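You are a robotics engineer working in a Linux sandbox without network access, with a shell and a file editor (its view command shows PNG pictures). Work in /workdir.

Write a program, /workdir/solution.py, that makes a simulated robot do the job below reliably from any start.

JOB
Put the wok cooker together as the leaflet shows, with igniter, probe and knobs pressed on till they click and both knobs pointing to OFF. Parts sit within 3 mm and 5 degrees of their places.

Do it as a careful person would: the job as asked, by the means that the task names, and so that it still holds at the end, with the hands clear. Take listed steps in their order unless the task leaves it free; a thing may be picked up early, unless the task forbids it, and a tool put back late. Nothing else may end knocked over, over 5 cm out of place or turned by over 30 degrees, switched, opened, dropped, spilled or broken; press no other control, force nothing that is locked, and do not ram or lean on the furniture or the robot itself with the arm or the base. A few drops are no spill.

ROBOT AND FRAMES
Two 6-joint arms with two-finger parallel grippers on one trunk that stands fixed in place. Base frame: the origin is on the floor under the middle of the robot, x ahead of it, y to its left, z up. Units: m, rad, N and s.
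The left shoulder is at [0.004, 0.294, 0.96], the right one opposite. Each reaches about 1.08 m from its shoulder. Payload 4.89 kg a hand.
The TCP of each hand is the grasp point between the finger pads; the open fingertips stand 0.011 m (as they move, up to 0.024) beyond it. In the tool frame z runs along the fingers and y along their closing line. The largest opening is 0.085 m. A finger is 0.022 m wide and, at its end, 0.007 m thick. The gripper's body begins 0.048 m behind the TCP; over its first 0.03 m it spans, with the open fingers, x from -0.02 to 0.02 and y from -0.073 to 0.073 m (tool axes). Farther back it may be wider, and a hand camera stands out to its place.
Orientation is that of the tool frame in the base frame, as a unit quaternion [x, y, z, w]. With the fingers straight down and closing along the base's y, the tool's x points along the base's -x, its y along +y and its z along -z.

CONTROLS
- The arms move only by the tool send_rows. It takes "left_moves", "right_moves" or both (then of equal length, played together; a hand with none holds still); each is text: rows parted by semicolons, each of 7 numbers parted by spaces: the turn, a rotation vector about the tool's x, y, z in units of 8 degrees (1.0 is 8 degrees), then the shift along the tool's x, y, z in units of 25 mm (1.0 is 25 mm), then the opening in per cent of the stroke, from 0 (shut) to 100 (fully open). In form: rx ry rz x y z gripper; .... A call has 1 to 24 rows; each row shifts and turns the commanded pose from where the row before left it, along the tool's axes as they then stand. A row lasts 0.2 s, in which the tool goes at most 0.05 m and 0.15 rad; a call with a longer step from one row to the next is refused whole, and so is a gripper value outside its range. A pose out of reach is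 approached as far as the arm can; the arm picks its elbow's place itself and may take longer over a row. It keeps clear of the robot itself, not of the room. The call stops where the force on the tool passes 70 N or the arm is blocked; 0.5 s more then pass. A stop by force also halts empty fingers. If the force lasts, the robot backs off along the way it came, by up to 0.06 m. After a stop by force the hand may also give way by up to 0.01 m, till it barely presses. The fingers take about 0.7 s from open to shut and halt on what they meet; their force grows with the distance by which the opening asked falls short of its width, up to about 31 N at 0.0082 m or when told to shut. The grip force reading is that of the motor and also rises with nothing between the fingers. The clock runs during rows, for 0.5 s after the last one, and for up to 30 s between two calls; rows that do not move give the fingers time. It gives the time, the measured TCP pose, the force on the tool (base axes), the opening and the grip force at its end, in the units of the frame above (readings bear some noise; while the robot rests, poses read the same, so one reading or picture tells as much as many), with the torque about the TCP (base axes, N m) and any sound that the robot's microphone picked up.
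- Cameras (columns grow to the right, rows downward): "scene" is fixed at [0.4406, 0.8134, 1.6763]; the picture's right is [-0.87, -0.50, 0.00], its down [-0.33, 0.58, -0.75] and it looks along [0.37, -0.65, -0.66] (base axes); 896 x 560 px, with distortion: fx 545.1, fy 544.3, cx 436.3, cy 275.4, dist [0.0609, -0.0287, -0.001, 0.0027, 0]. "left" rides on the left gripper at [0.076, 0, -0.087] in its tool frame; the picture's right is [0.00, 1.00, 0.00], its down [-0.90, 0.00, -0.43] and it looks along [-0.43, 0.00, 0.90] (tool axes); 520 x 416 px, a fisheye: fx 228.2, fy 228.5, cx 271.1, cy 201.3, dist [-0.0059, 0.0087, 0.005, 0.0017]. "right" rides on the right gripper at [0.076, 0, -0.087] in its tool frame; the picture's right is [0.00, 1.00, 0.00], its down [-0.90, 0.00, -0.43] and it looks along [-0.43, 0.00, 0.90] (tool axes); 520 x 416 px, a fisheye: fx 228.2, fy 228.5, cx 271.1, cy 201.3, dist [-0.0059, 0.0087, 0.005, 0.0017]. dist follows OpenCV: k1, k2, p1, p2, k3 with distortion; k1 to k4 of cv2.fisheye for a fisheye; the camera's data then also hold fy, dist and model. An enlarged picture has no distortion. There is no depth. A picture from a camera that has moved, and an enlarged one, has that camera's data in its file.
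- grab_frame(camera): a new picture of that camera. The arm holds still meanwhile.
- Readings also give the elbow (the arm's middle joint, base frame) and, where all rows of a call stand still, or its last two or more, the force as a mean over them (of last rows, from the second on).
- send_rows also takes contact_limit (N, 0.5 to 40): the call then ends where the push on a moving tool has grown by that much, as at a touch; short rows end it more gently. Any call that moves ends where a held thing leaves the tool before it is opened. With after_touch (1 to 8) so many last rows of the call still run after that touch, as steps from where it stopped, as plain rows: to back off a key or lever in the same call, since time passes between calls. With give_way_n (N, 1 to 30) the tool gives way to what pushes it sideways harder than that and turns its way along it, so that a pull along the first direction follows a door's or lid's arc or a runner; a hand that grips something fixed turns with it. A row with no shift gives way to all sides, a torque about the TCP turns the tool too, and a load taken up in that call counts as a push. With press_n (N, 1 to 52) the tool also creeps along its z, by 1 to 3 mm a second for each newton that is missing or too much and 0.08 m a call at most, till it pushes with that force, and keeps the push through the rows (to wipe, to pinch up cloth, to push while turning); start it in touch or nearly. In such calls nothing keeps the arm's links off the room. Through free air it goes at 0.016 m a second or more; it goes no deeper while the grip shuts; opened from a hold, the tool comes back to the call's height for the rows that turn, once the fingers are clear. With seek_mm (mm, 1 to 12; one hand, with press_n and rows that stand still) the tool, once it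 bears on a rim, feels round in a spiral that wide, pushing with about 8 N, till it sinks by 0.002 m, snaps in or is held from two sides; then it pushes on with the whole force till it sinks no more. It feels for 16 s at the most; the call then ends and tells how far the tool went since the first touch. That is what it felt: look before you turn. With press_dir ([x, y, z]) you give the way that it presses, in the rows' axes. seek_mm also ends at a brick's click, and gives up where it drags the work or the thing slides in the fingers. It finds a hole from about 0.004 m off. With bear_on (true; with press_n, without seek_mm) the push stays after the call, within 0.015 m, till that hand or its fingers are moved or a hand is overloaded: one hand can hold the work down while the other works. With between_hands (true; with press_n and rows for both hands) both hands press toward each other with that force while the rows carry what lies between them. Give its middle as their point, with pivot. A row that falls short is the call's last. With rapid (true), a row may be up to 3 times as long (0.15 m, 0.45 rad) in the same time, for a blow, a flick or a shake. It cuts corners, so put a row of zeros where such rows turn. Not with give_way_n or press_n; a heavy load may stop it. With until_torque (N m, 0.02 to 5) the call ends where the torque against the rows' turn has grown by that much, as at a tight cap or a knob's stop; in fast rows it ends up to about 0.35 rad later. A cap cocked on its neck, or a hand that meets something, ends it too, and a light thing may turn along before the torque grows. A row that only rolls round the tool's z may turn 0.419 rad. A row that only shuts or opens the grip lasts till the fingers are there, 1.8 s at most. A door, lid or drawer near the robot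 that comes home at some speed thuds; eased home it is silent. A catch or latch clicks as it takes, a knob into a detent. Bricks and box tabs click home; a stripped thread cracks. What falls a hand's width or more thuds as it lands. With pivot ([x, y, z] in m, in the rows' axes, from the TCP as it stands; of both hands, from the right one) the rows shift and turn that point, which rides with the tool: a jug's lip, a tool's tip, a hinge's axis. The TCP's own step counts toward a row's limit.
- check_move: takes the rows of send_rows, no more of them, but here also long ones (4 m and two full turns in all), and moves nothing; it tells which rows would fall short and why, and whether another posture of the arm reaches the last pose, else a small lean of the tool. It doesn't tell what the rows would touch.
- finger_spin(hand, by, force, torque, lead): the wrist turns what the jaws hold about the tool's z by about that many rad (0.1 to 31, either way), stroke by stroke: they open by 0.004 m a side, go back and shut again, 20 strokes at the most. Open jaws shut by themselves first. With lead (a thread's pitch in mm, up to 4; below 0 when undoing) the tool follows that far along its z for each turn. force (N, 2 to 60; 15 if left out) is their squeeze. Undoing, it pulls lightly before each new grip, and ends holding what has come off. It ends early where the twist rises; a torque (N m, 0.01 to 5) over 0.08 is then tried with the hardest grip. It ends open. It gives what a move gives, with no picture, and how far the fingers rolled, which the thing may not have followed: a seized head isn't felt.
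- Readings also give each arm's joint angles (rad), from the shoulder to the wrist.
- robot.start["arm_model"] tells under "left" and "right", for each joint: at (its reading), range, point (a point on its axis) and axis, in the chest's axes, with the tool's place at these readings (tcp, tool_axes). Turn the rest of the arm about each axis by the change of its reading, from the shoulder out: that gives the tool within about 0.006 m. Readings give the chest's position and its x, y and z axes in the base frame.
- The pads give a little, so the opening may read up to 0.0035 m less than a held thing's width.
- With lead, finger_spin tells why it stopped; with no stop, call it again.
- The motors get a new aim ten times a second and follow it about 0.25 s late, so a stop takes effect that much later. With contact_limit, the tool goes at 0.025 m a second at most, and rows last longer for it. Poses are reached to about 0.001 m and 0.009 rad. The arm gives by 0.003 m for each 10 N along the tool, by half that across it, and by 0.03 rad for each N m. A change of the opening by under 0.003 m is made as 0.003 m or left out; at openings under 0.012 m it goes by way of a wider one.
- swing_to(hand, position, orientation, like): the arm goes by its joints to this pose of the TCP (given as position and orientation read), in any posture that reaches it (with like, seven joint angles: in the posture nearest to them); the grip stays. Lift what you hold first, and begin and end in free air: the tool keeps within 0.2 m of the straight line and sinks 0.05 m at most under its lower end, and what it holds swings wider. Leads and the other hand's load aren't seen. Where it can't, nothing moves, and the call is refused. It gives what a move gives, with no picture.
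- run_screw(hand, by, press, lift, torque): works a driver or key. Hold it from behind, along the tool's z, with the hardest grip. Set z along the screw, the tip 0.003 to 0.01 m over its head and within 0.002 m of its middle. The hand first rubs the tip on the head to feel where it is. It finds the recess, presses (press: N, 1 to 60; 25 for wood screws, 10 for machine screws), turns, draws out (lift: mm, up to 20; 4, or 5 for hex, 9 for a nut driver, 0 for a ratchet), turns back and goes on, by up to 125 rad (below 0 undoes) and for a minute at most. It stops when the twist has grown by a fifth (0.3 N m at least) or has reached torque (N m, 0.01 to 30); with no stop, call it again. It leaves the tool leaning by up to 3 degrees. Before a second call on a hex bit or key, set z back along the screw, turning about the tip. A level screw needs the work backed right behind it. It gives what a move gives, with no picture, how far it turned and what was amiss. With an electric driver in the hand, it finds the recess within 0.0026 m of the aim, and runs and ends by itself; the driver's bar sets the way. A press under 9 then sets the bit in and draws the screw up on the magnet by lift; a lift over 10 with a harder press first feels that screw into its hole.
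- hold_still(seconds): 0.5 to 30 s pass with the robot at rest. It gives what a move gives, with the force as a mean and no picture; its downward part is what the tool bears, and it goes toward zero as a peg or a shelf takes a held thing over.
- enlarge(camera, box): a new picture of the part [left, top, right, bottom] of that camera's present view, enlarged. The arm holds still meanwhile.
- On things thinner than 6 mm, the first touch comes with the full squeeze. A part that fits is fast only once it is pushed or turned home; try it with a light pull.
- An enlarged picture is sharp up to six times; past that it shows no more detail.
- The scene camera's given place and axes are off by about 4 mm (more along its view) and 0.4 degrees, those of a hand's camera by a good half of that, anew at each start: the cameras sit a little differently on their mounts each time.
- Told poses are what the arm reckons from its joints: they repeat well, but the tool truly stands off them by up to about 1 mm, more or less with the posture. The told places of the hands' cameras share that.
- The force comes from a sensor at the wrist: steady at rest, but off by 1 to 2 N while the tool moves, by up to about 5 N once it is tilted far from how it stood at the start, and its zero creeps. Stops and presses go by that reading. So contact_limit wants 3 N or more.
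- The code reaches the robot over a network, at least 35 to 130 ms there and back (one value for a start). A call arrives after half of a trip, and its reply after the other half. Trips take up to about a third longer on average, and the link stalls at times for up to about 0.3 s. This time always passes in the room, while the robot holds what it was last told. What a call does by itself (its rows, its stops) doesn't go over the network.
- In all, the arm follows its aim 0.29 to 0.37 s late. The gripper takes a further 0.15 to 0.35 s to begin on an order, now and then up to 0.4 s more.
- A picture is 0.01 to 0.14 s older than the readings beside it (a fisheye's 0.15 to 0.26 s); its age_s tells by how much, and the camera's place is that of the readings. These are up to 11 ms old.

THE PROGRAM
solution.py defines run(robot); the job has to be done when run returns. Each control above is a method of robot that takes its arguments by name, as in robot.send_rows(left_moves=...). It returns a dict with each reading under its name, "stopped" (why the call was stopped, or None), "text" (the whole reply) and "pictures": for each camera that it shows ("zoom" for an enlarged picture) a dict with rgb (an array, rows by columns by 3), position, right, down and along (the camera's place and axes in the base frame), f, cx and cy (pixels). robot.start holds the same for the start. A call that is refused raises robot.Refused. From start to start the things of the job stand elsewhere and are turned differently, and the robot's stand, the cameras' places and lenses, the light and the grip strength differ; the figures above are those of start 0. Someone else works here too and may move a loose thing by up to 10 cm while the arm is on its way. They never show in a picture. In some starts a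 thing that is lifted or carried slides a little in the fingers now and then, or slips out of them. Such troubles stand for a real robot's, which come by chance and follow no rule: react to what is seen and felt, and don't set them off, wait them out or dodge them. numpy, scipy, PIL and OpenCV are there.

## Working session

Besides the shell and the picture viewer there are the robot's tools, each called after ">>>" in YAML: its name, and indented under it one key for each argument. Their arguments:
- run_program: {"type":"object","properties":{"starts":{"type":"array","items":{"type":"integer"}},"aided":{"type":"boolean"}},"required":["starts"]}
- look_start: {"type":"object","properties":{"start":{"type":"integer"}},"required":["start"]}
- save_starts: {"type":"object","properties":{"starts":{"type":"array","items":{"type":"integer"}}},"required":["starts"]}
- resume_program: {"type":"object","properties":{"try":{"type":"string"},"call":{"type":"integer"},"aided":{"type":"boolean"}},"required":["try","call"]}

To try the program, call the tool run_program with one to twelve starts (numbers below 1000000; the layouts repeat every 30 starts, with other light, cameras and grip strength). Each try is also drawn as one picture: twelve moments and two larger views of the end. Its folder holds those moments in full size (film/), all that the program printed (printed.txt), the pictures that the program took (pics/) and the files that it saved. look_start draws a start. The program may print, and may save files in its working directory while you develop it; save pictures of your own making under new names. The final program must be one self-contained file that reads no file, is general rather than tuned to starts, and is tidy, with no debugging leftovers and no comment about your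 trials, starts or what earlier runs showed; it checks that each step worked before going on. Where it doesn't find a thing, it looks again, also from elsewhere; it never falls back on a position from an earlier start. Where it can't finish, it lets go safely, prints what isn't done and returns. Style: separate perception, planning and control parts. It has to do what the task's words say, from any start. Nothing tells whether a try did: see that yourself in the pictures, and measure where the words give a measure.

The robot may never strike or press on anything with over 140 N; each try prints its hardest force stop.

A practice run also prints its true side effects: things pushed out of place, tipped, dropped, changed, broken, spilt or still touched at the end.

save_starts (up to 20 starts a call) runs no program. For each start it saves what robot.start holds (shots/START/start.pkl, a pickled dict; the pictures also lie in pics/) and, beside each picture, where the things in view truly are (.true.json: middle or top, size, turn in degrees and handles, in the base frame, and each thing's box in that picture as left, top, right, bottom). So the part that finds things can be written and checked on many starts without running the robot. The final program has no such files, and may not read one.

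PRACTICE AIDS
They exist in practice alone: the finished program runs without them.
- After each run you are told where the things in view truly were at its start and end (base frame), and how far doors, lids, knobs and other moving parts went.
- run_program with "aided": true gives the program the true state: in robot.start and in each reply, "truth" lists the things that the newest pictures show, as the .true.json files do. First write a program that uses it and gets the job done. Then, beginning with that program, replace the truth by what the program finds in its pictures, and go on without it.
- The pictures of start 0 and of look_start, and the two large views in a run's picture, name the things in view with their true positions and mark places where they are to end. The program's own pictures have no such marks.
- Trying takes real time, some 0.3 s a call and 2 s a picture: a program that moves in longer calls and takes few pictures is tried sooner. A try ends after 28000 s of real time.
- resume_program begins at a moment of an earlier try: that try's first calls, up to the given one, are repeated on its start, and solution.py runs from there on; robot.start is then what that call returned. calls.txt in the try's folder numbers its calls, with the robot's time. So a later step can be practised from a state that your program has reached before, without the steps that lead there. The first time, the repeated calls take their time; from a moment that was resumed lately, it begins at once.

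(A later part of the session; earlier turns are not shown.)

```bash
cd /workdir; cat src/60_job.py
```

```text
# ======================================================================================
# The job: looking for things, handling them, and going through the leaflet
# ======================================================================================

class Lookout:
    """Keeps the scene up to date by looking at it."""

    SURVEY_SIGHTS = ((0, 90), (-70, 58), (0, 52), (70, 58))  # azimuth and elevation in degrees
    CLOSE_SIGHTS = ((-55, 62), (0, 88), (55, 62))
    CHECK_SIGHTS = ((-50, 56), (50, 56))
    BOARD_LOADS = ([DRIP_BOWL, LARGE_CROWN, SMALL_CROWN, PROBE, IGNITER],
                   [FLAME_RING, FLAME_CAP] + 4 * [FINGER] + 2 * [GAS_KNOB])

    def __init__(self, rig, scene):
        self.rig, self.scene = rig, scene
        self.traces = []  # places where parts went missing
        self.decoys = []  # (kind, place) of look-alikes met in the present search
        self.hunts_in_vain = 0

    def side_middle(self, sign):
        return self.scene.middle + [-0.08, 0.33 * sign, -0.045]

    def settle_cooker(self, first_view):
        scene = self.scene
        views = [first_view] + self.rig.views_of(scene.middle, 0.19, 0.3, [(-10, 65)])
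        fit = fit_pose(COOKER, scene.cooker, views, np.array([6, 3, 2, 1]) * MM, (0.02, (0.002, 0.002, 0.1)), density=200)
        dev_fit("cooker", COOKER, fit, views)  #DEV
        scene.cooker = fit.pose

    def survey(self, sign):
        """Look over the counter on one side of the cooker for the board there and the parts that belong to it."""
        scene = self.scene
        corners = scene.middle + np.array([(-0.28, 0.1 * sign, 0), (0.2, 0.62 * sign, 0)])
        low, high = corners.min(0), corners.max(0)
        views = self.rig.views_of(self.side_middle(sign), 0.24, 0.4, [(sign * a, e) for a, e in self.SURVEY_SIGHTS])
        board = find_board(scene, views, low, high) if len(views) > 1 else None
        if board:
            scene.boards[board[0]] = board[1].pose
            missing = scene.missing()
            wanted = [kind for kind in dict.fromkeys(self.BOARD_LOADS[BOARDS.index(board[0])])
                      for _ in range(missing.count(kind))]
            search = Search(scene, views, low, high, (scene.counter, scene.counter + BOARD_HEIGHT), decoys=self.decoys)
            dev_found("left" if sign > 0 else "right", search.find(wanted, SUSPECT_MERIT), views, scene)  #DEV
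            self.confirm(search, wanted, scene.loose())

    def confirm(self, search, wanted, found):
        """Take a close look at doubtful finds, and search the same views again in place of those that prove false."""
        for _ in range(3):
            doubtful = [part for part in found if part.merit < SURE_MERIT and not part.inspected]
            for part in doubtful:
                if part in self.scene.parts and not self.inspect(part, doubted=True):
                    self.decoys.append((part.kind, part.middle))
            wanted = [kind for kind in self.scene.missing() if kind in wanted]
            if not doubtful or not wanted:
                break
            found = search.find(wanted, SUSPECT_MERIT)

    def inspect(self, part, doubted=False):
        """Find a part anew from close by; gives whether one of its kind is there. If not, it is dropped from the scene."""
        scene, middle, radius = self.scene, part.middle, part.kind.shape.radius + 0.035
        views = self.rig.views_of(middle, radius, 0.2, self.CLOSE_SIGHTS)
        if len(views) < 2:
            part.inspected = True
            return True
        scene.parts.remove(part)
        low, high = middle - radius, middle + radius
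        found = Search(scene, views, low, high, scene.levels(low, high), [part]).find([part.kind], CLOSE_MERIT)
        if not found and not doubted:  # its colour may blend with the ground, yet its outline still show
            fit = fit_seated(scene, part, part.pose, views)
            found = [Part(part.kind, fit.pose)] if fit.contour > 0.55 else []
            scene.parts += found
        for new in found:
            new.inspected = True
            if new.kind.shape is PLUG and new.pose[2, 2] < 0.8:
                new.pose = tip_settled(scene, new, views)
        dev_found("inspect", found, views, scene)  #DEV
        if not found:
            self.traces.append(middle)
        return bool(found)

    def lose(self, part, place):
        self.scene.parts.remove(part)
        self.traces.append(place)

    def comb(self, centre, radius, sights):
        """Search a region for all missing parts; known ones that are not where they were are missing too."""
        scene = self.scene
        views = self.rig.views_of(centre, radius, 0.16 + radius, sights)
        if len(views) < 2:
            return
        for part in scene.loose():
            if np.abs(part.middle - centre)[:2].max() < 0.8 * radius and refit_resting(scene, part, views).contour < 0.2:
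                scene.parts.remove(part)
        low, high, wanted = centre - 1.1 * radius, centre + 1.1 * radius, scene.missing()
        search = Search(scene, views, low, high, scene.levels(low, high), decoys=self.decoys)
        found = search.find(wanted, SUSPECT_MERIT)
        dev_found("comb", found, views, scene)  #DEV
        self.confirm(search, wanted, found)

    def hunt(self):
        """Look for missing parts, first where they went missing, then all over the counter and the cooker."""
        scene = self.scene
        traces, self.traces, self.decoys = self.traces, [], []
        regions = [(place * [1, 1, 0] + min(place[2], scene.cooker[2, 3]) * UP, 0.14) for place in traces[::-1][:2]]
        wide = [(self.side_middle(sign), 0.26) for sign in (1, -1)] + [(scene.middle + [-0.06, 0, 0], 0.23)]
        near = [(self.side_middle(sign) + [x, y, 0], 0.14) for sign in (1, -1) for x in (-0.1, 0.1) for y in (-0.12, 0.12)]
        lead = regions[0][0] if regions else self.side_middle(1 if set(scene.missing()) & set(self.BOARD_LOADS[0]) else -1)
        for group in (wide, near):
            regions += sorted(group, key=lambda region: np.linalg.norm(region[0] - lead))
        for centre, radius in regions:
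            if scene.missing():
                self.comb(centre, radius, ((-45, 60), (0, 88), (45, 60)) + ((0, 48),) * (radius > 0.2))
        self.traces = []
        self.hunts_in_vain += bool(scene.missing())

    def check(self, parts):
        """Gives those of some seated parts that do not sit right, at a first look and at a closer one."""
        return [part for part in self.astray(parts, self.CHECK_SIGHTS) if self.astray([part], self.CLOSE_SIGHTS)]

    def astray(self, parts, sights):
        """Those of some seated parts that views from several sides show off their places."""
        scene = self.scene
        centre = np.mean([part.middle for part in parts], axis=0)
        radius = max(np.linalg.norm(part.middle - centre) + part.kind.shape.radius for part in parts) + 0.025
        views = self.rig.views_of(centre, radius, 0.15 + 0.7 * radius, sights)
        if not views:
            return []
        dev_fit("cooker check", COOKER, Fit(scene.cooker, 0, 0, 0), views, scene.cooker)  #DEV
        views, wrong = [registered(scene, view, centre, parts) for view in views], []
        for part in parts:
            target = nearest_equivalent(part.kind, scene.cooker @ part.seat.place, part.pose)
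            fit = fit_seated(scene, part, target, views)
            dev_fit("check " + part.kind.name, part.kind.shape, fit, views, target)  #DEV
            distance, angle = mismatch(part.kind, fit.pose, target)
            marked = not part.kind.spots or spot_match(part.kind.spots, fit.pose[None], views, 1.5 * MM)[0] > 0.3
            if fit.contour < 0.25 or distance > (4 if part.seat.clicks else 2.6) * MM or angle > 4.3 * DEG or not marked:
                wrong.append(part)
        return wrong


class Handler:
    """Carries one part at a time."""

    def __init__(self, rig, scene, lookout):
        self.rig, self.scene, self.lookout, self.planner = rig, scene, lookout, rig.planner

    def carry(self, move):
        """Make a planned move; after any trouble the hand is empty and the scene is brought up to date."""
        arm = self.rig.arms[move.side]
        try:
            self.pick_up(arm, move)
            self.put_down(arm, move, move.target, move.seat)
        except Trouble:
            self.planner.setbacks.append((move.part.kind, arm.side, move.source @ move.grip.tool))
            if self.rig.load:
                self.give_back(arm, move)
            raise

    def close_in(self, arm, part, tool, opening):
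        """Bring the hand before a part and sight it; gives the tool pose, put right for where the part is seen."""
        roomy = np.isfinite(self.planner.crowding(backed_off(tool)[None], STROKE, self.scene.things())[0])
        arm.opening = STROKE if roomy else opening
        self.rig.travel(arm, backed_off(tool))
        view = arm.look(part.middle, part.kind.shape.radius + 0.015)
        fit = refit_resting(self.scene, part, [view])
        dev_fit("pick " + part.kind.name, part.kind.shape, fit, [view], part.pose)  #DEV
        distance, angle = mismatch(part.kind, fit.pose, part.pose)
        if fit.contour < 0.3 or distance > 5 * MM or angle > 12 * DEG:
            self.lookout.inspect(part)
            raise Trouble(f"the {part.kind.name} is not as it was seen")
        expected, part.pose = part.pose, nearest_equivalent(part.kind, fit.pose, part.pose)
        return part.pose @ inverse(expected) @ tool

    def nudge(self, nudge):
        arm, part, before = self.rig.arms[nudge.side], nudge.part, nudge.part.middle
        tool = self.close_in(arm, part, nudge.tool, nudge.opening)
        arm.set_opening(nudge.opening)
        arm.glide(backed_off(tool, 0.02))
        if arm.feel(backed_off(tool, -4 * MM * nudge.rolls), 12 * MM, 5) == nudge.rolls:
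            dev_note(f"touch off {((arm.tool - tool)[:3, 3] * 1000).round(1)}")  #DEV
            start = shifted(arm.aim, -2.2 * MM * nudge.rolls * UP)
            arm.send(arm.line(start, 1 * MM) + arm.line(shifted(start, nudge.stroke), 2.5 * MM, start), True,
                     contact_limit=22 if nudge.rolls else 12)
            part.pose = shifted(part.pose, nudge.shift)
        arm.send(arm.line(shifted(backed_off(arm.aim, 8 * MM), -2 * MM * unit(nudge.stroke) * (not nudge.rolls)), 1.5 * MM))
        arm.glide(backed_off(arm.aim))
        dev_note(f"expected {part.middle.round(3)}")  #DEV
        self.lookout.inspect(part)
        if any(other.kind is part.kind and np.linalg.norm(other.middle - before) < 4 * MM for other in self.scene.parts):
            self.planner.setbacks.append((part.kind, arm.side, tool))
            raise Trouble(f"the {part.kind.name} did not shift")

    def pick_up(self, arm, move):
        part, grip = move.part, move.grip
        part.pose = move.source
        tool = self.close_in(arm, part, part.pose @ grip.tool, grip.width + 2 * move.gap)
        arm.opening = grip.width + 2 * move.gap
        arm.glide(backed_off(tool, 0.035))
        if arm.feel(tool, 6 * MM) and np.linalg.norm(arm.tool[:3, 3] - tool[:3, 3]) > 3 * MM:
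            self.withdraw(arm, part, f"the fingers met something at the {part.kind.name}")
        arm.set_opening(0)
        dev_note(f"grip {grip.width * 1000:.1f} reads {arm.width * 1000:.1f}")  #DEV
        if not self.holds(arm, grip):
            arm.set_opening(max(arm.width, grip.width) + 2 * move.gap)
            self.withdraw(arm, part, f"the grip on the {part.kind.name} failed")
        self.rig.load = part, centred_between_pads(inverse(arm.tool) @ part.pose, grip)
        arm.glide(shifted(arm.aim, LIFT * UP))

    @staticmethod
    def holds(arm, grip):
        return arm.width > 1 * MM and abs(arm.width - grip.width) < 4 * MM

    def withdraw(self, arm, part, why):
        arm.glide(backed_off(arm.aim))
        self.lookout.inspect(part)
        raise Trouble(why)

    def line_up(self, arm, move, target, seat):
        """Sight the held part and its place, and bring it above that; gives the part's pose at the place."""
        part, held = self.rig.load
        kind = part.kind
        aside = 0.028 if seat and kind.shape.radius < 0.055 else 0
        self.rig.travel(arm, self.planner.sighting(arm.side, target @ inverse(held), arm.width, self.rig.load, aside))
        if not self.holds(arm, move.grip):
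            raise Trouble(f"the {kind.name} has left the hand")
        middles = apply(np.array([arm.tool @ held, target]), kind.shape.middle[None])[:, 0]
        view = arm.look(middles.mean(0), max(kind.shape.radius + 0.03, 0.065))
        fit = fit_held(kind, held, view)
        dev_fit("held " + kind.name, kind.shape, fit, [view], arm.tool @ held)  #DEV
        part.pose = nearest_equivalent(kind, fit.pose, arm.tool @ held)
        held = inverse(arm.tool) @ part.pose
        self.rig.load = part, held
        if seat:
            assembly = fit_assembly(self.scene, [view], target[:3, 3])
            dev_fit("assembly", COOKER, assembly, [view], self.scene.cooker)  #DEV
            target = nearest_equivalent(kind, assembly.pose @ seat.place, target)
        above = shifted(target @ inverse(held), ((seat.entry if seat else 0) + 12) * MM * UP)
        level = shifted(above, (arm.aim[2, 3] - above[2, 3]) * UP)
        arm.follow(np.array([arm.aim] + arm.line(level, 0.005) + arm.line(above, 0.005, level)))
        return target

    def insert(self, arm, target, seat):
        """Lower the held part into its seat, and press it if it has to click; gives whether it found the way in."""
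        goal, entry = target @ inverse(self.rig.load[1]), seat.entry * MM

        def left():
            dev_note(f"off {((arm.tool - goal)[:3, 3] * 1000).round(1)}")  #DEV
            return arm.tool[2, 3] - goal[2, 3] - seat.drop * MM

        arm.clicked, unloaded = False, arm.force
        arm.feel(shifted(goal, -5 * MM * UP), entry + 8 * MM, 9)
        if left() > (entry / 2 + 1 * MM if seat.clicks else 2.5 * MM):
            arm.seek()
        if left() > max(entry / 2 + seat.clicks * 1.5 * MM, 2.5 * MM):
            return False
        if seat.clicks:
            arm.press(34, min(goal[2, 3] - 2.5 * MM, arm.tool[2, 3] - 3.5 * MM), unloaded)
            if not arm.clicked:
                self.planner.setbacks.append((seat.kind, arm.side, goal))
                self.let_go(arm, shifted(target, 2 * MM * UP), None)
                raise Trouble(f"the {seat.kind.name} did not click")
        return True

    def put_down(self, arm, move, target, seat):
        part = move.part
        for _ in range(2):
            target = self.line_up(arm, move, target, seat)
            if not seat:
                arm.feel(shifted(target @ inverse(self.rig.load[1]), -6 * MM * UP), 12 * MM)
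            if not seat or self.insert(arm, target, seat):
                break
            if not self.holds(arm, move.grip):
                raise Trouble(f"the {part.kind.name} has left the hand")
            arm.glide(shifted(arm.aim, (seat.entry + 12) * MM * UP))
        else:
            self.planner.setbacks.append((part.kind, arm.side, target @ move.grip.tool))
            raise Trouble(f"the {part.kind.name} did not go into its place")
        self.let_go(arm, target, seat)
        if seat and seat.clicks and not arm.clicked:
            part.seat = None

    def let_go(self, arm, T, seat):
        """Open the hand on the held part, which then stands at pose T, and draw back."""
        part = self.rig.load[0]
        arm.set_opening(arm.width + 2 * NARROW_GAP + 1 * MM)
        part.pose, part.seat, part.inspected, self.rig.load = T, seat, False, None
        arm.glide(backed_off(arm.aim))

    def give_back(self, arm, move):
        """Put the held part back where it came from, or else down where it is; if it has fallen, note where."""
        try:
            if self.holds(arm, move.grip):
                self.put_down(arm, move, move.source, None)
        except Trouble:
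            if self.rig.load and self.holds(arm, move.grip):
                arm.feel(shifted(arm.aim, (self.scene.counter - arm.aim[2, 3]) * UP), 0)
                self.let_go(arm, arm.tool @ self.rig.load[1], None)
        if self.rig.load:
            self.rig.load = None
            self.lookout.lose(move.part, arm.tool[:3, 3])
            arm.glide(shifted(arm.aim, LIFT * UP))


class Job:
    OVERVIEWS = ((0.62, 0.2, -10), (0.62, -0.1, -10), (0.55, 0.35, 10))  # x, y and heading (degrees) of the left hand

    def __init__(self, robot):
        self.arms = {side: Arm(robot, side) for side in ("left", "right")}
        self.kinematics = {side: Kinematics(side, robot.start["chest position"]) for side in self.arms}
        self.scene = self.rig = self.lookout = self.handler = None

    def take_stock(self):
        """Find the cooker and the parts; gives whether the cooker is there."""
        arm = self.arms["left"]
        for x, y, heading in self.OVERVIEWS:
            arm.glide(pose(turn(UP * heading * DEG) @ turn(-EY * 15 * DEG) @ DOWN, [x, y, 1.27]))
            arm.calibrate()
            view = arm.look(apply(arm.tool, np.array([-0.03, 0, 0.3])), 0.3)
            fit = find_cooker(view, (0.94, 0.96, 0.98))
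            if fit and fit.support > 0.42:
                break
        else:
            return False
        self.scene = Scene(fit.pose)
        self.rig = Rig(self.arms, Planner(self.scene, self.kinematics))
        self.lookout = Lookout(self.rig, self.scene)
        self.handler = Handler(self.rig, self.scene, self.lookout)
        self.rig.park(self.arms["right"])
        self.rig.active = arm
        self.lookout.settle_cooker(view)
        for sign in (-1, 1):
            self.lookout.survey(sign)
        self.lookout.traces.clear()
        return True

    def seated(self, step):
        return [part for part in self.scene.parts if part.seat in step]

    def open_seats(self, step):
        return [seat for seat in step if not any(part.seat is seat for part in self.scene.parts)]

    def advance(self, seats):
        """Make one carry towards filling the seats; of seats alike, the farthest comes first."""
        def at_hand():
            return [part for part in self.scene.loose() if any(part.kind is seat.kind for seat in seats)]

        for part in at_hand():
            if not part.inspected and (part.kind.shape is PLUG or part.pose[2, 2] < 0.99):
                self.lookout.inspect(part)
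        if self.scene.missing() and self.lookout.hunts_in_vain < 3:
            self.lookout.hunt()
            return
        if not at_hand():
            raise Trouble("a part was not found")
        seats = sorted(seats, key=lambda seat: -(self.scene.cooker @ seat.place)[0, 3])
        planner = self.rig.planner
        nudge = planner.best_nudge(at_hand())
        if nudge:
            dev_note(f"== nudge {nudge.part.kind.name} {nudge.side} {nudge.part.middle.round(3)} {(nudge.shift * 1000).round()} cost {nudge.cost:.1f}")  #DEV
            self.handler.nudge(nudge)
            return
        move = seats[0].kind is FINGER and planner.best_move(at_hand(), seats[:1]) or planner.best_move(at_hand(), seats)
        if move is None:
            for part in at_hand():
                self.lookout.inspect(part)
            raise Trouble("no way was found to bring a part to its place")
        dev_move(move)  #DEV
        self.handler.carry(move)

    def complete(self, step):
        """Work at a step of the leaflet till it is seen to be done; gives whether it was."""
        for _ in range(4 * len(step) + 6):
            try:
                if self.open_seats(step):
                    self.advance(self.open_seats(step))
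                    continue
                wrong = self.lookout.check(self.seated(step))
                if not wrong:
                    return True
                for part in wrong:
                    print(f"The {part.kind.name} does not sit right.")
                    part.seat = None
                    self.lookout.inspect(part)
            except Trouble as trouble:
                print(f"Trouble: {trouble}.")
        return False

    def run(self):
        if not self.take_stock():
            print("Not done: the cooker was not found.")
            return
        done = all(self.complete(step) for step in LEAFLET + LEAFLET[-3:-1])
        if self.rig.active:
            self.rig.park(self.rig.active)
        undone = [seat.kind.name for step in LEAFLET for seat in self.open_seats(step)]
        print("The cooker is assembled." if done else f"Not done: {', '.join(undone) or 'the last check'}.")


def run(robot):
    dev_run(robot, Job)  #DEV
    return  #DEV
    Job(robot).run()
```

```bash
cd /workdir; cat src/35_scene.py
```

```text
# ======================================================================================
# Perception: the scene and the search for things in it
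# ======================================================================================

BOARD_HEIGHT = 12 * MM
SUSPECT_MERIT, SURE_MERIT = 0.7, 1.03  # a find between these has to reach CLOSE_MERIT in views from close by
CLOSE_MERIT = 0.85
BOARDS = [Shape([block(-width / 2, width / 2, length, -12, 0, drawn=[2, 3])])
          for width, length in ((239, 359), (209, 339))]
COOKER_SPOTS = ((brass, [(0, 0, 29)]), (brass, [(STEM_X, STEM_Y, 8)]), (brass, [(STEM_X, -STEM_Y, 8)]),
                (copper, [(0, -PIN_Y, STEP_Z)]))
COOKER_TOP = ((pale, [(x, y, 0) for x in (-165, -125, -20, 20) for y in (-90, -65, 65, 90)] + [(-150, 0, 0)] * 4),)


@dataclass(eq=False)
class Part:
    kind: Kind
    pose: np.ndarray
    seat: object = None      # where it has been fitted
    merit: float = 0.0       # how well it matched the pictures in which it was found
    inspected: bool = False  # whether it has been looked at from close by where it now is

    @property
    def middle(self):
        return apply(self.pose, self.kind.shape.middle)


class Scene:
    """What is known of the cooker, the drying boards and the parts."""

    def __init__(self, cooker):
        self.cooker = cooker
        self.boards = {}  # shape -> pose
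        self.parts = []

    @property
    def counter(self):
        return self.cooker[2, 3] - COOKER_HEIGHT

    @property
    def middle(self):
        return apply(self.cooker, COOKER.middle * [1, 1, 0])

    @property
    def front(self):
        """How far towards the robot the counter is known to reach."""
        return min(apply(T, shape.skin(8 * MM))[:, 0].min() for shape, T in self.fixtures())

    def loose(self):
        return [part for part in self.parts if not part.seat]

    def missing(self):
        """The kinds of the parts that the leaflet names and the scene lacks."""
        kinds = [seat.kind for step in LEAFLET for seat in step]
        for part in self.parts:
            kinds.remove(part.kind)
        return kinds

    def levels(self, low, high):
        """The heights at which a part may rest in a region."""
        levels = [self.counter, self.counter + BOARD_HEIGHT]
        inner = lattice(*(spaced(a + 0.03, b - 0.03, 0.01) for a, b in zip(low[:2], high[:2])), [self.counter + 0.03])
        local = apply(inverse(self.cooker), inner.reshape(-1, 3))
        over = COOKER.solids[0].distance(local) < 0
        if over.any():
            on_burner = np.linalg.norm(local[:, :2], axis=1).min() < 0.06
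            levels = levels * (not over.all()) + [self.cooker[2, 3] + z * MM for z in (0, 7, 17, 32)[:2 + 2 * on_burner]]
        return levels

    def fixtures(self):
        return [(COOKER, self.cooker), *self.boards.items()]

    def things(self, *left_out):
        return self.fixtures() + [(p.kind.shape, p.pose) for p in self.parts if p not in left_out]

    def distance(self, points, things, far=0.02):
        """Distance from the points to the counter and the things; it is exact up to far."""
        distance, far = points[:, 2] - self.counter, np.broadcast_to(far, len(points))
        boxes = [apply(T, lattice(*zip(*shape.bounds)).reshape(-1, 3)) for shape, T in things]
        low = np.flatnonzero(points[:, 2] - far < max(box[:, 2].max() for box in boxes))
        x, y, z, far = (np.ascontiguousarray(column[low]) for column in (*points.T, far))
        for (shape, T), box in zip(things, boxes):
            (mx, my, _), (hx, hy, _) = box.mean(0), np.ptp(box, axis=0) / 2
            near = np.flatnonzero(np.abs(y - my) - far < hy)
            near = low[near[np.maximum(np.abs(x[near] - mx) - hx, z[near] - box[:, 2].max()) < far[near]]]
            if len(near):
                distance[near] = np.minimum(distance[near], shape.distance(apply(inverse(T), points[near])))
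        return distance


def spot_match(spots, poses, views, slack):
    """How well coloured spots show in the views, for each of the poses; they may be off by slack (m)."""
    return np.mean([view.likeness(colour, slack)[view.cells(apply(poses, np.array(points) * MM))].mean(1)
                    for colour, points in spots for view in views], axis=0)


def distinct(shape, poses, scores, count, apart, is_round=False):
    """Indices of the best poses of which no two put the shape in nearly the same place."""
    marks = shape.middle + shape.radius * np.array([UP, -UP] if is_round else [UP, -UP, EX, -EX]) * 0.7
    order = np.argsort(-scores)[:4000]
    places, chosen = apply(poses[order], marks), []
    while len(order) and len(chosen) < count:
        chosen.append(order[0])
        keep = np.linalg.norm(places - places[0], axis=2).max(1) > apart
        order, places = order[keep], places[keep]
    return chosen


def find_cooker(view, heights):
    """The best fit of the cooker in a view: its brass boss and stems suggest poses, and its edges decide."""
    size = max(int(5 * MM * view.f / view.distance), 2)
    solid = cv2.erode(view.likeness(brass), np.ones((size, size), np.uint8)) * view.clear
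    blobs = cv2.connectedComponentsWithStats(np.uint8(solid > 0.5))[3][1:80]
    rays = np.column_stack([(blobs - view.centre) / view.f, np.ones(len(blobs))]) @ view.camera[:3, :3].T
    yaws = turn(np.arange(0, 360, 1.5)[:, None] * DEG * UP)
    poses = [poses_from(yaws, np.tile(view.eye + ray * (z + 25 * MM - view.eye[2]) / ray[2] - 25 * MM * UP, (240, 1)))
             for ray in rays if ray[2] < -0.2 for z in heights]
    if not poses:
        return None
    poses = np.concatenate(poses)
    scores = spot_match(COOKER_SPOTS, poses, [view], 2.5 * MM) + spot_match(COOKER_SPOTS, poses, [view], 6 * MM)
    scores *= spot_match(COOKER_TOP, poses, [view], 0) ** 2
    fits = [fit_pose(COOKER, poses[i], [view], np.array([10, 6, 4, 2, 1.5]) * MM, (0.02, (0.002, 0.002, 0.1)))
            for i in distinct(COOKER, poses, scores, 6, 0.012)]
    return max(fits, key=lambda fit: fit.support)


def overhead(view, image, low, high, z, cell):
    """An image of a view laid onto a level plane, indexed by x and y; also where it is seen."""
    points = lattice(np.arange(low[0], high[0], cell), np.arange(low[1], high[1], cell), [z])[:, :, 0]
    pixels = view.project(points)[0]
    return view.sample(image, pixels), view.shows(pixels)


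def find_board(scene, views, low, high):
    """Shape and fit of the green board that fills most of the region."""
    z, cell = scene.counter + BOARD_HEIGHT, 2 * MM
    maps, seen = zip(*(overhead(view, view.likeness(green), low, high, z, cell) for view in views))
    mask = np.sum(np.multiply(maps, seen), 0) > 0.6 * np.maximum(np.sum(seen, 0), 1)
    mask = cv2.morphologyEx(np.uint8(mask), cv2.MORPH_OPEN, np.ones((4, 4), np.uint8))
    labels, count = ndimage.label(ndimage.binary_dilation(mask, iterations=12))
    if not count:
        return None
    cells = np.argwhere(mask & (labels == 1 + np.argmax(np.bincount(labels.ravel())[1:])))
    centre, size, angle = cv2.minAreaRect(np.float32(cells))
    T = pose(turn(UP * (angle + 90 * (size[0] > size[1])) * DEG), [*(low[:2] + np.array(centre) * cell), z])
    fits = [(shape, fit_pose(shape, T, views, np.array([10, 5, 3]) * MM, ((0.02, 0.02, 1e-4), (1e-4, 1e-4, 0.1)),
                             blockers=[(COOKER, scene.cooker)], colour=green, density=160)) for shape in BOARDS]
    return max(fits, key=lambda item: item[1].contour)


class Hull:
    """How surely each cell of a region is filled with a colour: every view that sees it has to show that colour."""

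    CELL = 2.5 * MM

    def __init__(self, scene, views, colour, low, high):
        self.low = np.array([low[0], low[1], scene.counter])
        self.solitude = 2.0 if colour is white else 0.8  # much else is white, but those things are larger
        grid = lattice(*(np.arange(a, b, self.CELL, dtype=np.float32) for a, b in zip(self.low, high)))
        self.values = np.zeros(grid.shape[:3], np.float32)
        points, live = grid.reshape(-1, 3), np.arange(grid[..., 0].size)
        total, least, seen = np.zeros(len(live)), np.ones(len(live)), np.zeros(len(live))
        to_cooker = inverse(scene.cooker)
        for view in views:
            pixels = view.cells(points[live])
            value, shown = view.likeness(colour)[pixels], view.clear[pixels] > 0
            local = apply(to_cooker, points[live])
            enter, leave = COOKER.solids[0].crossing(local, apply(to_cooker, view.eye) - local)
            shown &= (enter > leave) | (leave < 0)
            cells = live[shown]
            total[cells] += value[shown]
            least[cells] = np.minimum(least[cells], value[shown])
            seen[cells] += 1
            live = live[seen[live] - total[live] < 1.8]
        mean = total[live] / np.maximum(seen[live], 1)
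        self.values.flat[live] = (0.35 * least[live] + 0.65 * mean ** 3) * (seen[live] >= min(2, len(views)))
        self.values[[0, -1]] = self.values[:, [0, -1]] = self.values[:, :, [0, -1]] = 0
        for shape, T in scene.things():
            self.erase(shape, T)

    def erase(self, shape, T):
        cells = np.argwhere(self.values > 0)
        cells = cells[np.linalg.norm(self.low + cells * self.CELL - apply(T, shape.middle), axis=1) < shape.radius + 0.01]
        inside = shape.distance(apply(inverse(T), self.low + cells * self.CELL)) < (0 if shape in BOARDS else 2.5 * MM)
        self.values[tuple(cells[inside].T)] = 0

    def at(self, points):
        index = np.clip(((points - self.low) / self.CELL + 0.5).astype(np.intp), 0, np.array(self.values.shape) - 1)
        return self.values[index[..., 0], index[..., 1], index[..., 2]]

    def match(self, shape, poses, probes=None):
        inside, around = (points[:probes] for points in probe_points(shape))
        return self.at(apply(poses, inside)).mean(1) - self.solitude * self.at(apply(poses, around)).mean(1)


@lru_cache(None)
def probe_points(shape):
    """Points spread through a shape's inside, and through a shell around it."""
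    low, high = shape.bounds
    points = lattice(*(spaced(a - 8 * MM, b + 8 * MM, 1.5 * MM) for a, b in zip(low, high))).reshape(-1, 3)
    distance = shape.distance(points)

    def spread(points, count):
        chosen, gap = [len(points) // 2], np.full(len(points), np.inf)
        while len(chosen) < count:
            gap = np.minimum(gap, np.linalg.norm(points - points[chosen[-1]], axis=1))
            chosen.append(np.argmax(gap))
        return points[chosen]

    return spread(points[distance < -1.4 * MM], 60), spread(points[np.abs(distance - 5.5 * MM) < 1.5 * MM], 90)


def edge_match(shape, poses, views, blur):
    """How well the shape's creases lie along picture edges, for each of many poses; self-hiding is ignored."""
    creases = shape.creases(2 * MM)
    picked = np.random.default_rng(0).permutation(len(creases[0]))[:72]
    points, tangents, a, b, convex = (column[picked] for column in creases)
    total, count = np.zeros(len(poses)), np.zeros(len(poses))
    for view in views:
        to_camera = np.float32(inverse(view.camera) @ poses)
        eyes = -np.einsum("nij,ni->nj", to_camera[:, :3, :3], to_camera[:, :3, 3])
        front_a, front_b = (eyes @ n.T > np.sum(n * points, 1) for n in (a, b))
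        facing = np.where(convex, front_a | front_b, front_a & front_b)
        p = to_camera[:, :3, :3] @ np.float32(points.T) + to_camera[:, :3, 3:]
        t = to_camera[:, :3, :3] @ np.float32(tangents.T)
        x, y = p[:, 0] / p[:, 2], p[:, 1] / p[:, 2]
        along = (t[:, 0] - x * t[:, 2]) - 1j * (t[:, 1] - y * t[:, 2])
        u, v = (np.clip(c * view.f + view.centre[k] + 0.5, 0, view.size[k] - 1).astype(np.int32)
                for k, c in enumerate((x, y)))
        facing &= view.clear[v, u] > 0
        total -= np.sum((view.edge_field(blur)[v, u] * along * along).real / (np.abs(along) ** 2 + 0.05) * facing, 1)
        count += facing.sum(1)
    return total / np.maximum(count, 20 * len(views))


def climb(shape, T, score, random):
    """A better pose near T by random steps that shrink."""
    for size in (1, 1, 0.7, 0.5, 0.35):
        steps = random.normal(size=(60, 6)) * size * np.repeat([2.2 * MM, min(3.5 * MM / shape.radius, 0.15)], 3)
        steps[0] = 0
        rotations = turn(steps[:, 3:]) @ T[:3, :3]
        poses = poses_from(rotations, apply(T, shape.middle) + steps[:, :3] - rotations @ shape.middle)
        T = poses[np.argmax(score(poses))]
    return T


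def unrest(scene, kind, T, left_out=()):
    """How far (m) the part is from resting: sunk in, hovering, or leaning past the places that bear it."""
    skin = apply(T, kind.shape.skin(3 * MM if kind.shape.radius < 0.04 else 5 * MM))
    gaps = scene.distance(skin, scene.things(*left_out))
    bearing = cv2.convexHull(np.float32(skin[gaps < max(gaps.min(), 0) + 0.1 * kind.shape.radius, :2]))
    overhang = -cv2.pointPolygonTest(bearing, tuple(apply(T, probe_points(kind.shape)[0].mean(0))[:2]), True)
    return max(abs(gaps.min()) - 2.5 * MM, 0) + max(overhang - 1.5 * MM, 0)


def levelled(kind, T):
    """The nearest pose in which the part's axis is upright or, for one that may lie on its side, level."""
    axis = T[:3, 2]
    lying = ON_SIDE in kind.rests and abs(axis[2]) < 0.7
    return turned_about(T, turn_onto(axis, unit(axis * [1, 1, 0]) if lying else UP), apply(T, kind.shape.middle))


def fit_part(kind, T, views, scene, reaches=(4, 2.5, 1.2), spread=(0.01, 0.25), left_out=(), **options):
    middle = apply(T, kind.shape.middle)
    blockers = [(shape, place) for shape, place in scene.things(*left_out) if shape not in BOARDS
                and np.linalg.norm(apply(place, shape.middle) - middle) < shape.radius + kind.shape.radius + 0.03]
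    return fit_pose(kind.shape, T, views, np.array(reaches) * MM, spread, blockers=blockers, colour=kind.colour,
                    **options)


class Search:
    """Finds parts in a region from several views of it."""

    def __init__(self, scene, views, low, high, levels, hints=(), decoys=()):
        self.scene, self.views, self.low, self.high, self.levels = scene, views, low, high, levels
        self.hints = hints    # parts as they were last known
        self.decoys = decoys  # (kind, place) of look-alikes
        self.hulls = {}
        self.random = np.random.default_rng(0)

    def hull(self, colour):
        if colour not in self.hulls:
            top = [*self.high[:2], max(self.levels) + (0.075 if colour is black else 0.045)]
            self.hulls[colour] = Hull(self.scene, self.views, colour, self.low, top)
        return self.hulls[colour]

    def colour_match(self, kind, poses, slack=1.5 * MM, probes=None):
        match = 0.5 if kind.colour is None else self.hull(kind.colour).match(kind.shape, poses, probes)
        if kind.spots:
            match = match + spot_match(kind.spots, poses, self.views, slack) - 0.6
        return match

    def looks(self, kind, poses, blur):
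        edges = 0 if kind.shape is PLUG else 1  # a plug shows hardly any creases
        return np.concatenate([self.colour_match(kind, batch, blur)
                               + (edges and edge_match(kind.shape, batch, self.views, blur))
                               for batch in np.array_split(poses, len(poses) // 3000 + 1)])

    def resting_poses(self, kind, budget):
        """Poses in which the part would rest on one of the levels, with its inside in its colour if it has one."""
        if kind.colour is None:
            axes = (np.arange(a + 0.6 * kind.shape.radius, b, 5 * MM) for a, b in zip(self.low[:2], self.high[:2]))
            return poses_from(np.eye(3), lattice(*axes, self.levels).reshape(-1, 3))
        hull, inside = self.hull(kind.colour), probe_points(kind.shape)[0][:6]
        anchors = self.low[:2] + np.argwhere(hull.values[::2, ::2].max(2) > 0.2) * 2 * hull.CELL
        found = [np.zeros((0, 4, 4))]
        for rest, level in itertools.product(kind.rests, self.levels):
            R = turn(np.array(rest) * DEG)
            height = level - (kind.shape.skin(4 * MM) @ R[2]).min()
            count = 1 if kind.round and not any(rest) else 40 if kind.shape.radius > 0.04 else 18
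            for yawed in turn(np.outer(np.arange(count), UP) * 2 * np.pi / count) @ R:
                offsets = inside @ yawed.T
                positions = np.column_stack([anchors - offsets[0, :2], np.full(len(anchors), height)])
                positions = positions[hull.at(positions + offsets[0]) > 0.1]
                poses = poses_from(yawed, positions[hull.at(positions[:, None] + offsets).mean(1) > 0.18])
                if len(poses):
                    found.append(poses[np.argsort(-self.colour_match(kind, poses, 4 * MM, 20))[:budget // count]])
        return np.concatenate(found)

    def candidates(self, kind, count, budget):
        poses = self.resting_poses(kind, budget)
        for place in (place for other, place in self.decoys if other is kind):
            poses = poses[np.linalg.norm(apply(poses, kind.shape.middle[None])[:, 0] - place, axis=1) > 0.025]
        hinted = [part.pose for part in self.hints if part.kind is kind]
        if not len(poses):
            return [(kind, fit_part(kind, T, self.views, self.scene)) for T in hinted]
        apart = min(0.35 * kind.shape.radius, 0.015)
        chosen = distinct(kind.shape, poses, self.looks(kind, poses, 3 * MM), 10 + 10 * count, apart, kind.round)
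        poses = np.array([climb(kind.shape, T, lambda p: self.looks(kind, p, 1.5 * MM), self.random)
                          for T in [*poses[chosen], *3 * hinted]])
        chosen = distinct(kind.shape, poses, self.looks(kind, poses, 1.5 * MM), 2 + 2 * count, apart / 2, kind.round)
        return [(kind, fit_part(kind, T, self.views, self.scene)) for T in [*poses[chosen], *hinted]]

    def merit(self, kind, fit):
        return (fit.contour + float(np.squeeze(self.colour_match(kind, fit.pose[None])))
                - min(40 * unrest(self.scene, kind, fit.pose), 0.6))

    def polished(self, kind, fit):
        """The best of a fit and its rivals: level, and for the plugs end for end."""
        flat = levelled(kind, fit.pose)
        starts = [flat] if angle_between(flat[:3, 2], fit.pose[:3, 2]) < 45 * DEG else []
        if kind.shape is PLUG:
            about = apply(flat, 10 * MM * UP)
            starts += [turned_about(flat, turn(UP * yaw * DEG), about) for yaw in (20, -20, 180, 160, 200)]
        rivals = [fit_part(kind, T, self.views, self.scene, spread=(0.01, (1e-3, 1e-3, 0.3))) for T in starts]
        margin = 0.15 if kind.shape is PLUG else 0.02
        return max(rivals + [fit], key=lambda rival: self.merit(kind, rival) - margin * (rival is fit))

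    def find(self, wanted, enough):
        """Add as many of the wanted kinds to the scene as can be found with enough merit; gives the new parts."""
        wanted, found = list(wanted), []
        for hull, part in itertools.product(self.hulls.values(), self.scene.parts):
            hull.erase(part.kind.shape, part.pose)
        for budget, breadth, least in ((1600, 1, max(enough, SURE_MERIT)), (8000, 3, enough)):
            pool = [item for kind in dict.fromkeys(wanted)
                    for item in self.candidates(kind, wanted.count(kind) + breadth - 1, budget)]
            while pool:
                merits = [self.merit(*item) for item in pool]
                kind, fit = pool.pop(int(np.argmax(merits)))
                if max(merits) < least - 0.35:
                    break
                fit = self.polished(kind, fit)
                merit = self.merit(kind, fit)
                if merit >= least:
                    found.append(Part(kind, fit.pose, merit=merit))
                    self.scene.parts.append(found[-1])
                    wanted.remove(kind)
                    for hull in self.hulls.values():
                        hull.erase(kind.shape, fit.pose)
                    pool = [item for item in pool if item[0] in wanted]
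        return found
```

```bash
cd /workdir; cat dev/show.py; cat dev/t_pin.py; cat dev/t_held.py | head -60; cat dev/hooks.py; ls runs/017_start1337
```

```text
"""show.py run_start idx idx ... : montage of logged fits"""
exec(open('/workdir/dev/env.py').read())
def load(run): return pickle.load(open(f'/workdir/runs/{run.replace("_","_start")}/log.pkl','rb'))
def unpack(p):
    rgb=cv2.imdecode(np.frombuffer(p['jpg'],np.uint8),1)[...,::-1].copy()
    return View(dict(rgb=rgb,f=p['f'],cx=p['cx'],cy=p['cy']),p['camera'],p['hand'],p['distance'])
def unscene(d):
    sc=Scene(shifted(d['cooker'],UP*(d['counter']+COOKER_HEIGHT-d['cooker'][2,3]))); sc.boards={BOARDS[i]:T for i,T in d['boards']}; seats=[s for st in LEAFLET for s in st]
    sc.parts=[Part(globals()[k],T,None if s is None else seats[s]) for k,T,s in d['parts']]; return sc
if __name__=='__main__':
    ims=[]; size=380; cols=4
    for a in sys.argv[1:]:
        if '_' in a: L=load(a); continue
        if a[0]=='s': size=int(a[1:]); continue
        if a[0]=='c': cols=int(a[1:]); continue
        raw=a.endswith('r'); a=a.rstrip('r'); i,_,sel=a.partition(':'); l=L[int(i)]
        vs=l[5] if l[0]=='fit' else l[2]
        if sel: vs=[vs[int(k)] for k in sel]
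        for p in vs:
            v=unpack(p); im=gam(v.rgb[...,::-1]).copy()
            if raw: pass
            elif l[0]=='fit': overlay(globals()[l[2]],l[3],v,.002,im=im)
            else:
                for q in unscene(l[3]).parts: overlay(q.kind.shape,q.pose,v,.003,im=im)
            cv2.putText(im,a+' '+l[1],(5,22),0,.7,(0,255,255),2); ims.append(im)
    mont(ims,min(cols,len(ims)),size)
exec(open('/workdir/dev/t_held.py').read())
L=load('013_6')
for i in (75,79,84,93):
    l=L[i]; views=[unpack(p) for p in l[2]]; sc=unscene(l[3]); sc.parts=[p for p in sc.parts if p.kind is not IGNITER]
    T=sc.cooker@LEAFLET[0][0].place; part=Part(IGNITER,shifted(T,4*MM*UP)); m=part.middle; r=.05
    s=Search(sc,views,m-r,m+r,sc.levels(m-r,m+r),[part])
    for T0 in (T,part.pose):
        f=fit_part(IGNITER,T0,views,sc)
        print(i,'c%.2f s%.2f'%(f.contour,f.support),'col %.2f'%s.colour_match(IGNITER,f.pose[None])[0],'unrest %.1f'%(1000*unrest(sc,IGNITER,f.pose)),((f.pose-T)[:3,3]*1000).round(1),'tilt %.1f'%np.degrees(np.arccos(f.pose[2,2])))
    f=fit_seated(sc,part,T,views); print('   seated c%.2f s%.2f'%(f.contour,f.support),((f.pose-T)[:3,3]*1000).round(1))
    T2=shifted(T,EX*0.02); f=fit_seated(sc,part,T2,views); print('   control c%.2f s%.2f'%(f.contour,f.support))
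    if i==75: mont([np.uint8(255*v.likeness(white))[...,None].repeat(3,2) for v in views],3,300)
__name__='x'; exec(open('/workdir/dev/show.py').read())
import collections
KN={k.name:k for k in (IGNITER,PROBE,DRIP_BOWL,SMALL_CROWN,LARGE_CROWN,FLAME_CAP,FLAME_RING,FINGER,GAS_KNOB)}
def entries(runs,prefix):
    for r in runs:
        for f in sorted(glob.glob(f'/workdir/runs/{r}*/log.pkl')):
            L=pickle.load(open(f,'rb')); tag=f.split('/')[-2].replace('start','')[1:]
            for i,l in enumerate(L):
                if l[0]=='fit' and l[1].startswith(prefix): yield tag,i,l,L
def truth_of(l,c):
    if not l[7]: return None
    t=min((t for t in l[7] if 'centre' in t and 'body' not in t['name'] and l[1].split()[-1] in t['name']),key=lambda t:np.linalg.norm(t['centre']-c),default=None)
    return t
# ---- development hooks
import pickle, time, traceback, os
LOG=[]; TXT=open('log.txt','w'); STATE=dict(clock=0.0,truth=None,n=0)
np.set_printoptions(linewidth=200,suppress=True)
def dev_note(s):
    TXT.write(f"[{STATE['clock']:.0f}] {s}\n"); TXT.flush()
def dev_reply(arm,reply,options,n,miss):
    STATE['clock']=reply['clock']
    extra={k:v for k,v in reply.items() if not k.startswith(('left_','right_','chest','stopped')) and 'joints allow' not in k and 'first touch' not in k and k not in('text','pictures','clock','truth')}
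    stop=reply['stopped'] or ''
    if 'changed by as much' in stop: stop='touch'
    if 'it sank and bears' in stop: stop='sank'
    if options.get('contact_limit',4)>4 or 'seek_mm' in options or stop or miss>0.003 or extra:
        dev_note(f"   {arm.side[0]} n{n} {'seek' if 'seek_mm' in options else options.get('contact_limit','')} miss {miss*1000:.1f} F{arm.force.round(0)} w{arm.width*1000:.1f} {stop} {extra or ''}")
    LOG.append(('reply',reply['clock'],reply['text']))
def dev_truth(reply):
    STATE['truth']=reply.get('truth')
def _pack(v):
    return dict(jpg=cv2.imencode('.png',v.rgb[...,::-1])[1].tobytes(),f=v.f,cx=v.centre[0],cy=v.centre[1],camera=v.camera,hand=v.hand,distance=v.distance)
_packed={}
def _views(views):
    for v in views:
        if not hasattr(v,'pk'): v.pk=_pack(v)
    return [v.pk for v in views]
def _shape_name(shape):
    return [k for k,v in globals().items() if v is shape][0]
def _kind_name(kind):
    return [k for k,v in globals().items() if v is kind][0]
def _scene():
    sc=STATE['job'].scene
    seats=[s for step in LEAFLET for s in step]
    return dict(cooker=sc.cooker.copy(),counter=sc.counter,boards=[(BOARDS.index(b),T.copy()) for b,T in sc.boards.items()],parts=[(_kind_name(p.kind),p.pose.copy(),seats.index(p.seat) if p.seat else None) for p in sc.parts])
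def dev_fit(name,shape,fit,views,was=None):
    s=f"#{len(LOG)} {name}: c{fit.contour:.2f} s{fit.support:.2f} n{fit.count}"
    if was is not None: s+=f" mv{((apply(fit.pose,shape.middle)-apply(was,shape.middle))*1000).round(1)} tn{np.degrees(turn_vector(fit.pose[:3,:3]@was[:3,:3].T)).round(1)}"
    if STATE['truth']:
        c=apply(fit.pose,shape.middle); key='body' if shape is COOKER else name.split()[-1]
        if shape is COOKER: c=apply(fit.pose,np.array([-0.0168,0,-0.017]))
        t=min((t for t in STATE['truth'] if 'centre' in t and key in t['name']),key=lambda t:np.linalg.norm(t['centre']-c),default=None)
        if t: s+=f" | {((t['centre']-c)*1000).round(1)} t{t['tilt']}"
    dev_note(s); LOG.append(('fit',name,_shape_name(shape),fit.pose,was,_views(views),_scene(),STATE['truth']))
def dev_found(name,found,views,scene):
    dev_note(f"#{len(LOG)} {name}: "+' | '.join(f"{p.kind.name.split()[-1]} {p.merit:.2f} {p.middle.round(3)} t{np.degrees(np.arccos(min(1,p.pose[2,2]))):.0f}" for p in found))
    LOG.append(('found',name,_views(views),_scene()))
def dev_move(m):
    a,b=m.source@m.grip.tool,m.target@m.grip.tool
    dev_note(f"== {m.part.kind.name}{'' if m.seat else ' >>'} {m.side} cost {m.cost:.1f} tilt {np.degrees(np.arccos(min(1,-a[2,2]))):.0f}/{np.degrees(np.arccos(min(1,-b[2,2]))):.0f} gap {m.gap*1000:.0f} grip {m.part.kind.grips.index(m.grip) if False else [g is m.grip for g in m.part.kind.grips].index(True)}")
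_print=print
def print(*a):
    _print(*a); dev_note('!! '+' '.join(map(str,a)))
def dev_run(robot,Job):
    t0=time.time()
    try:
        STATE['job']=job=Job(robot); job.run()
    except Exception:
        print(traceback.format_exc())
    pickle.dump(LOG,open('log.pkl','wb'))
    _print(f"clock {STATE['clock']:.0f} real {time.time()-t0:.0f} cpu {time.process_time():.0f}")
calls.txt
film
film.png
log.pkl
log.txt
pics
printed.txt
solution.py
```

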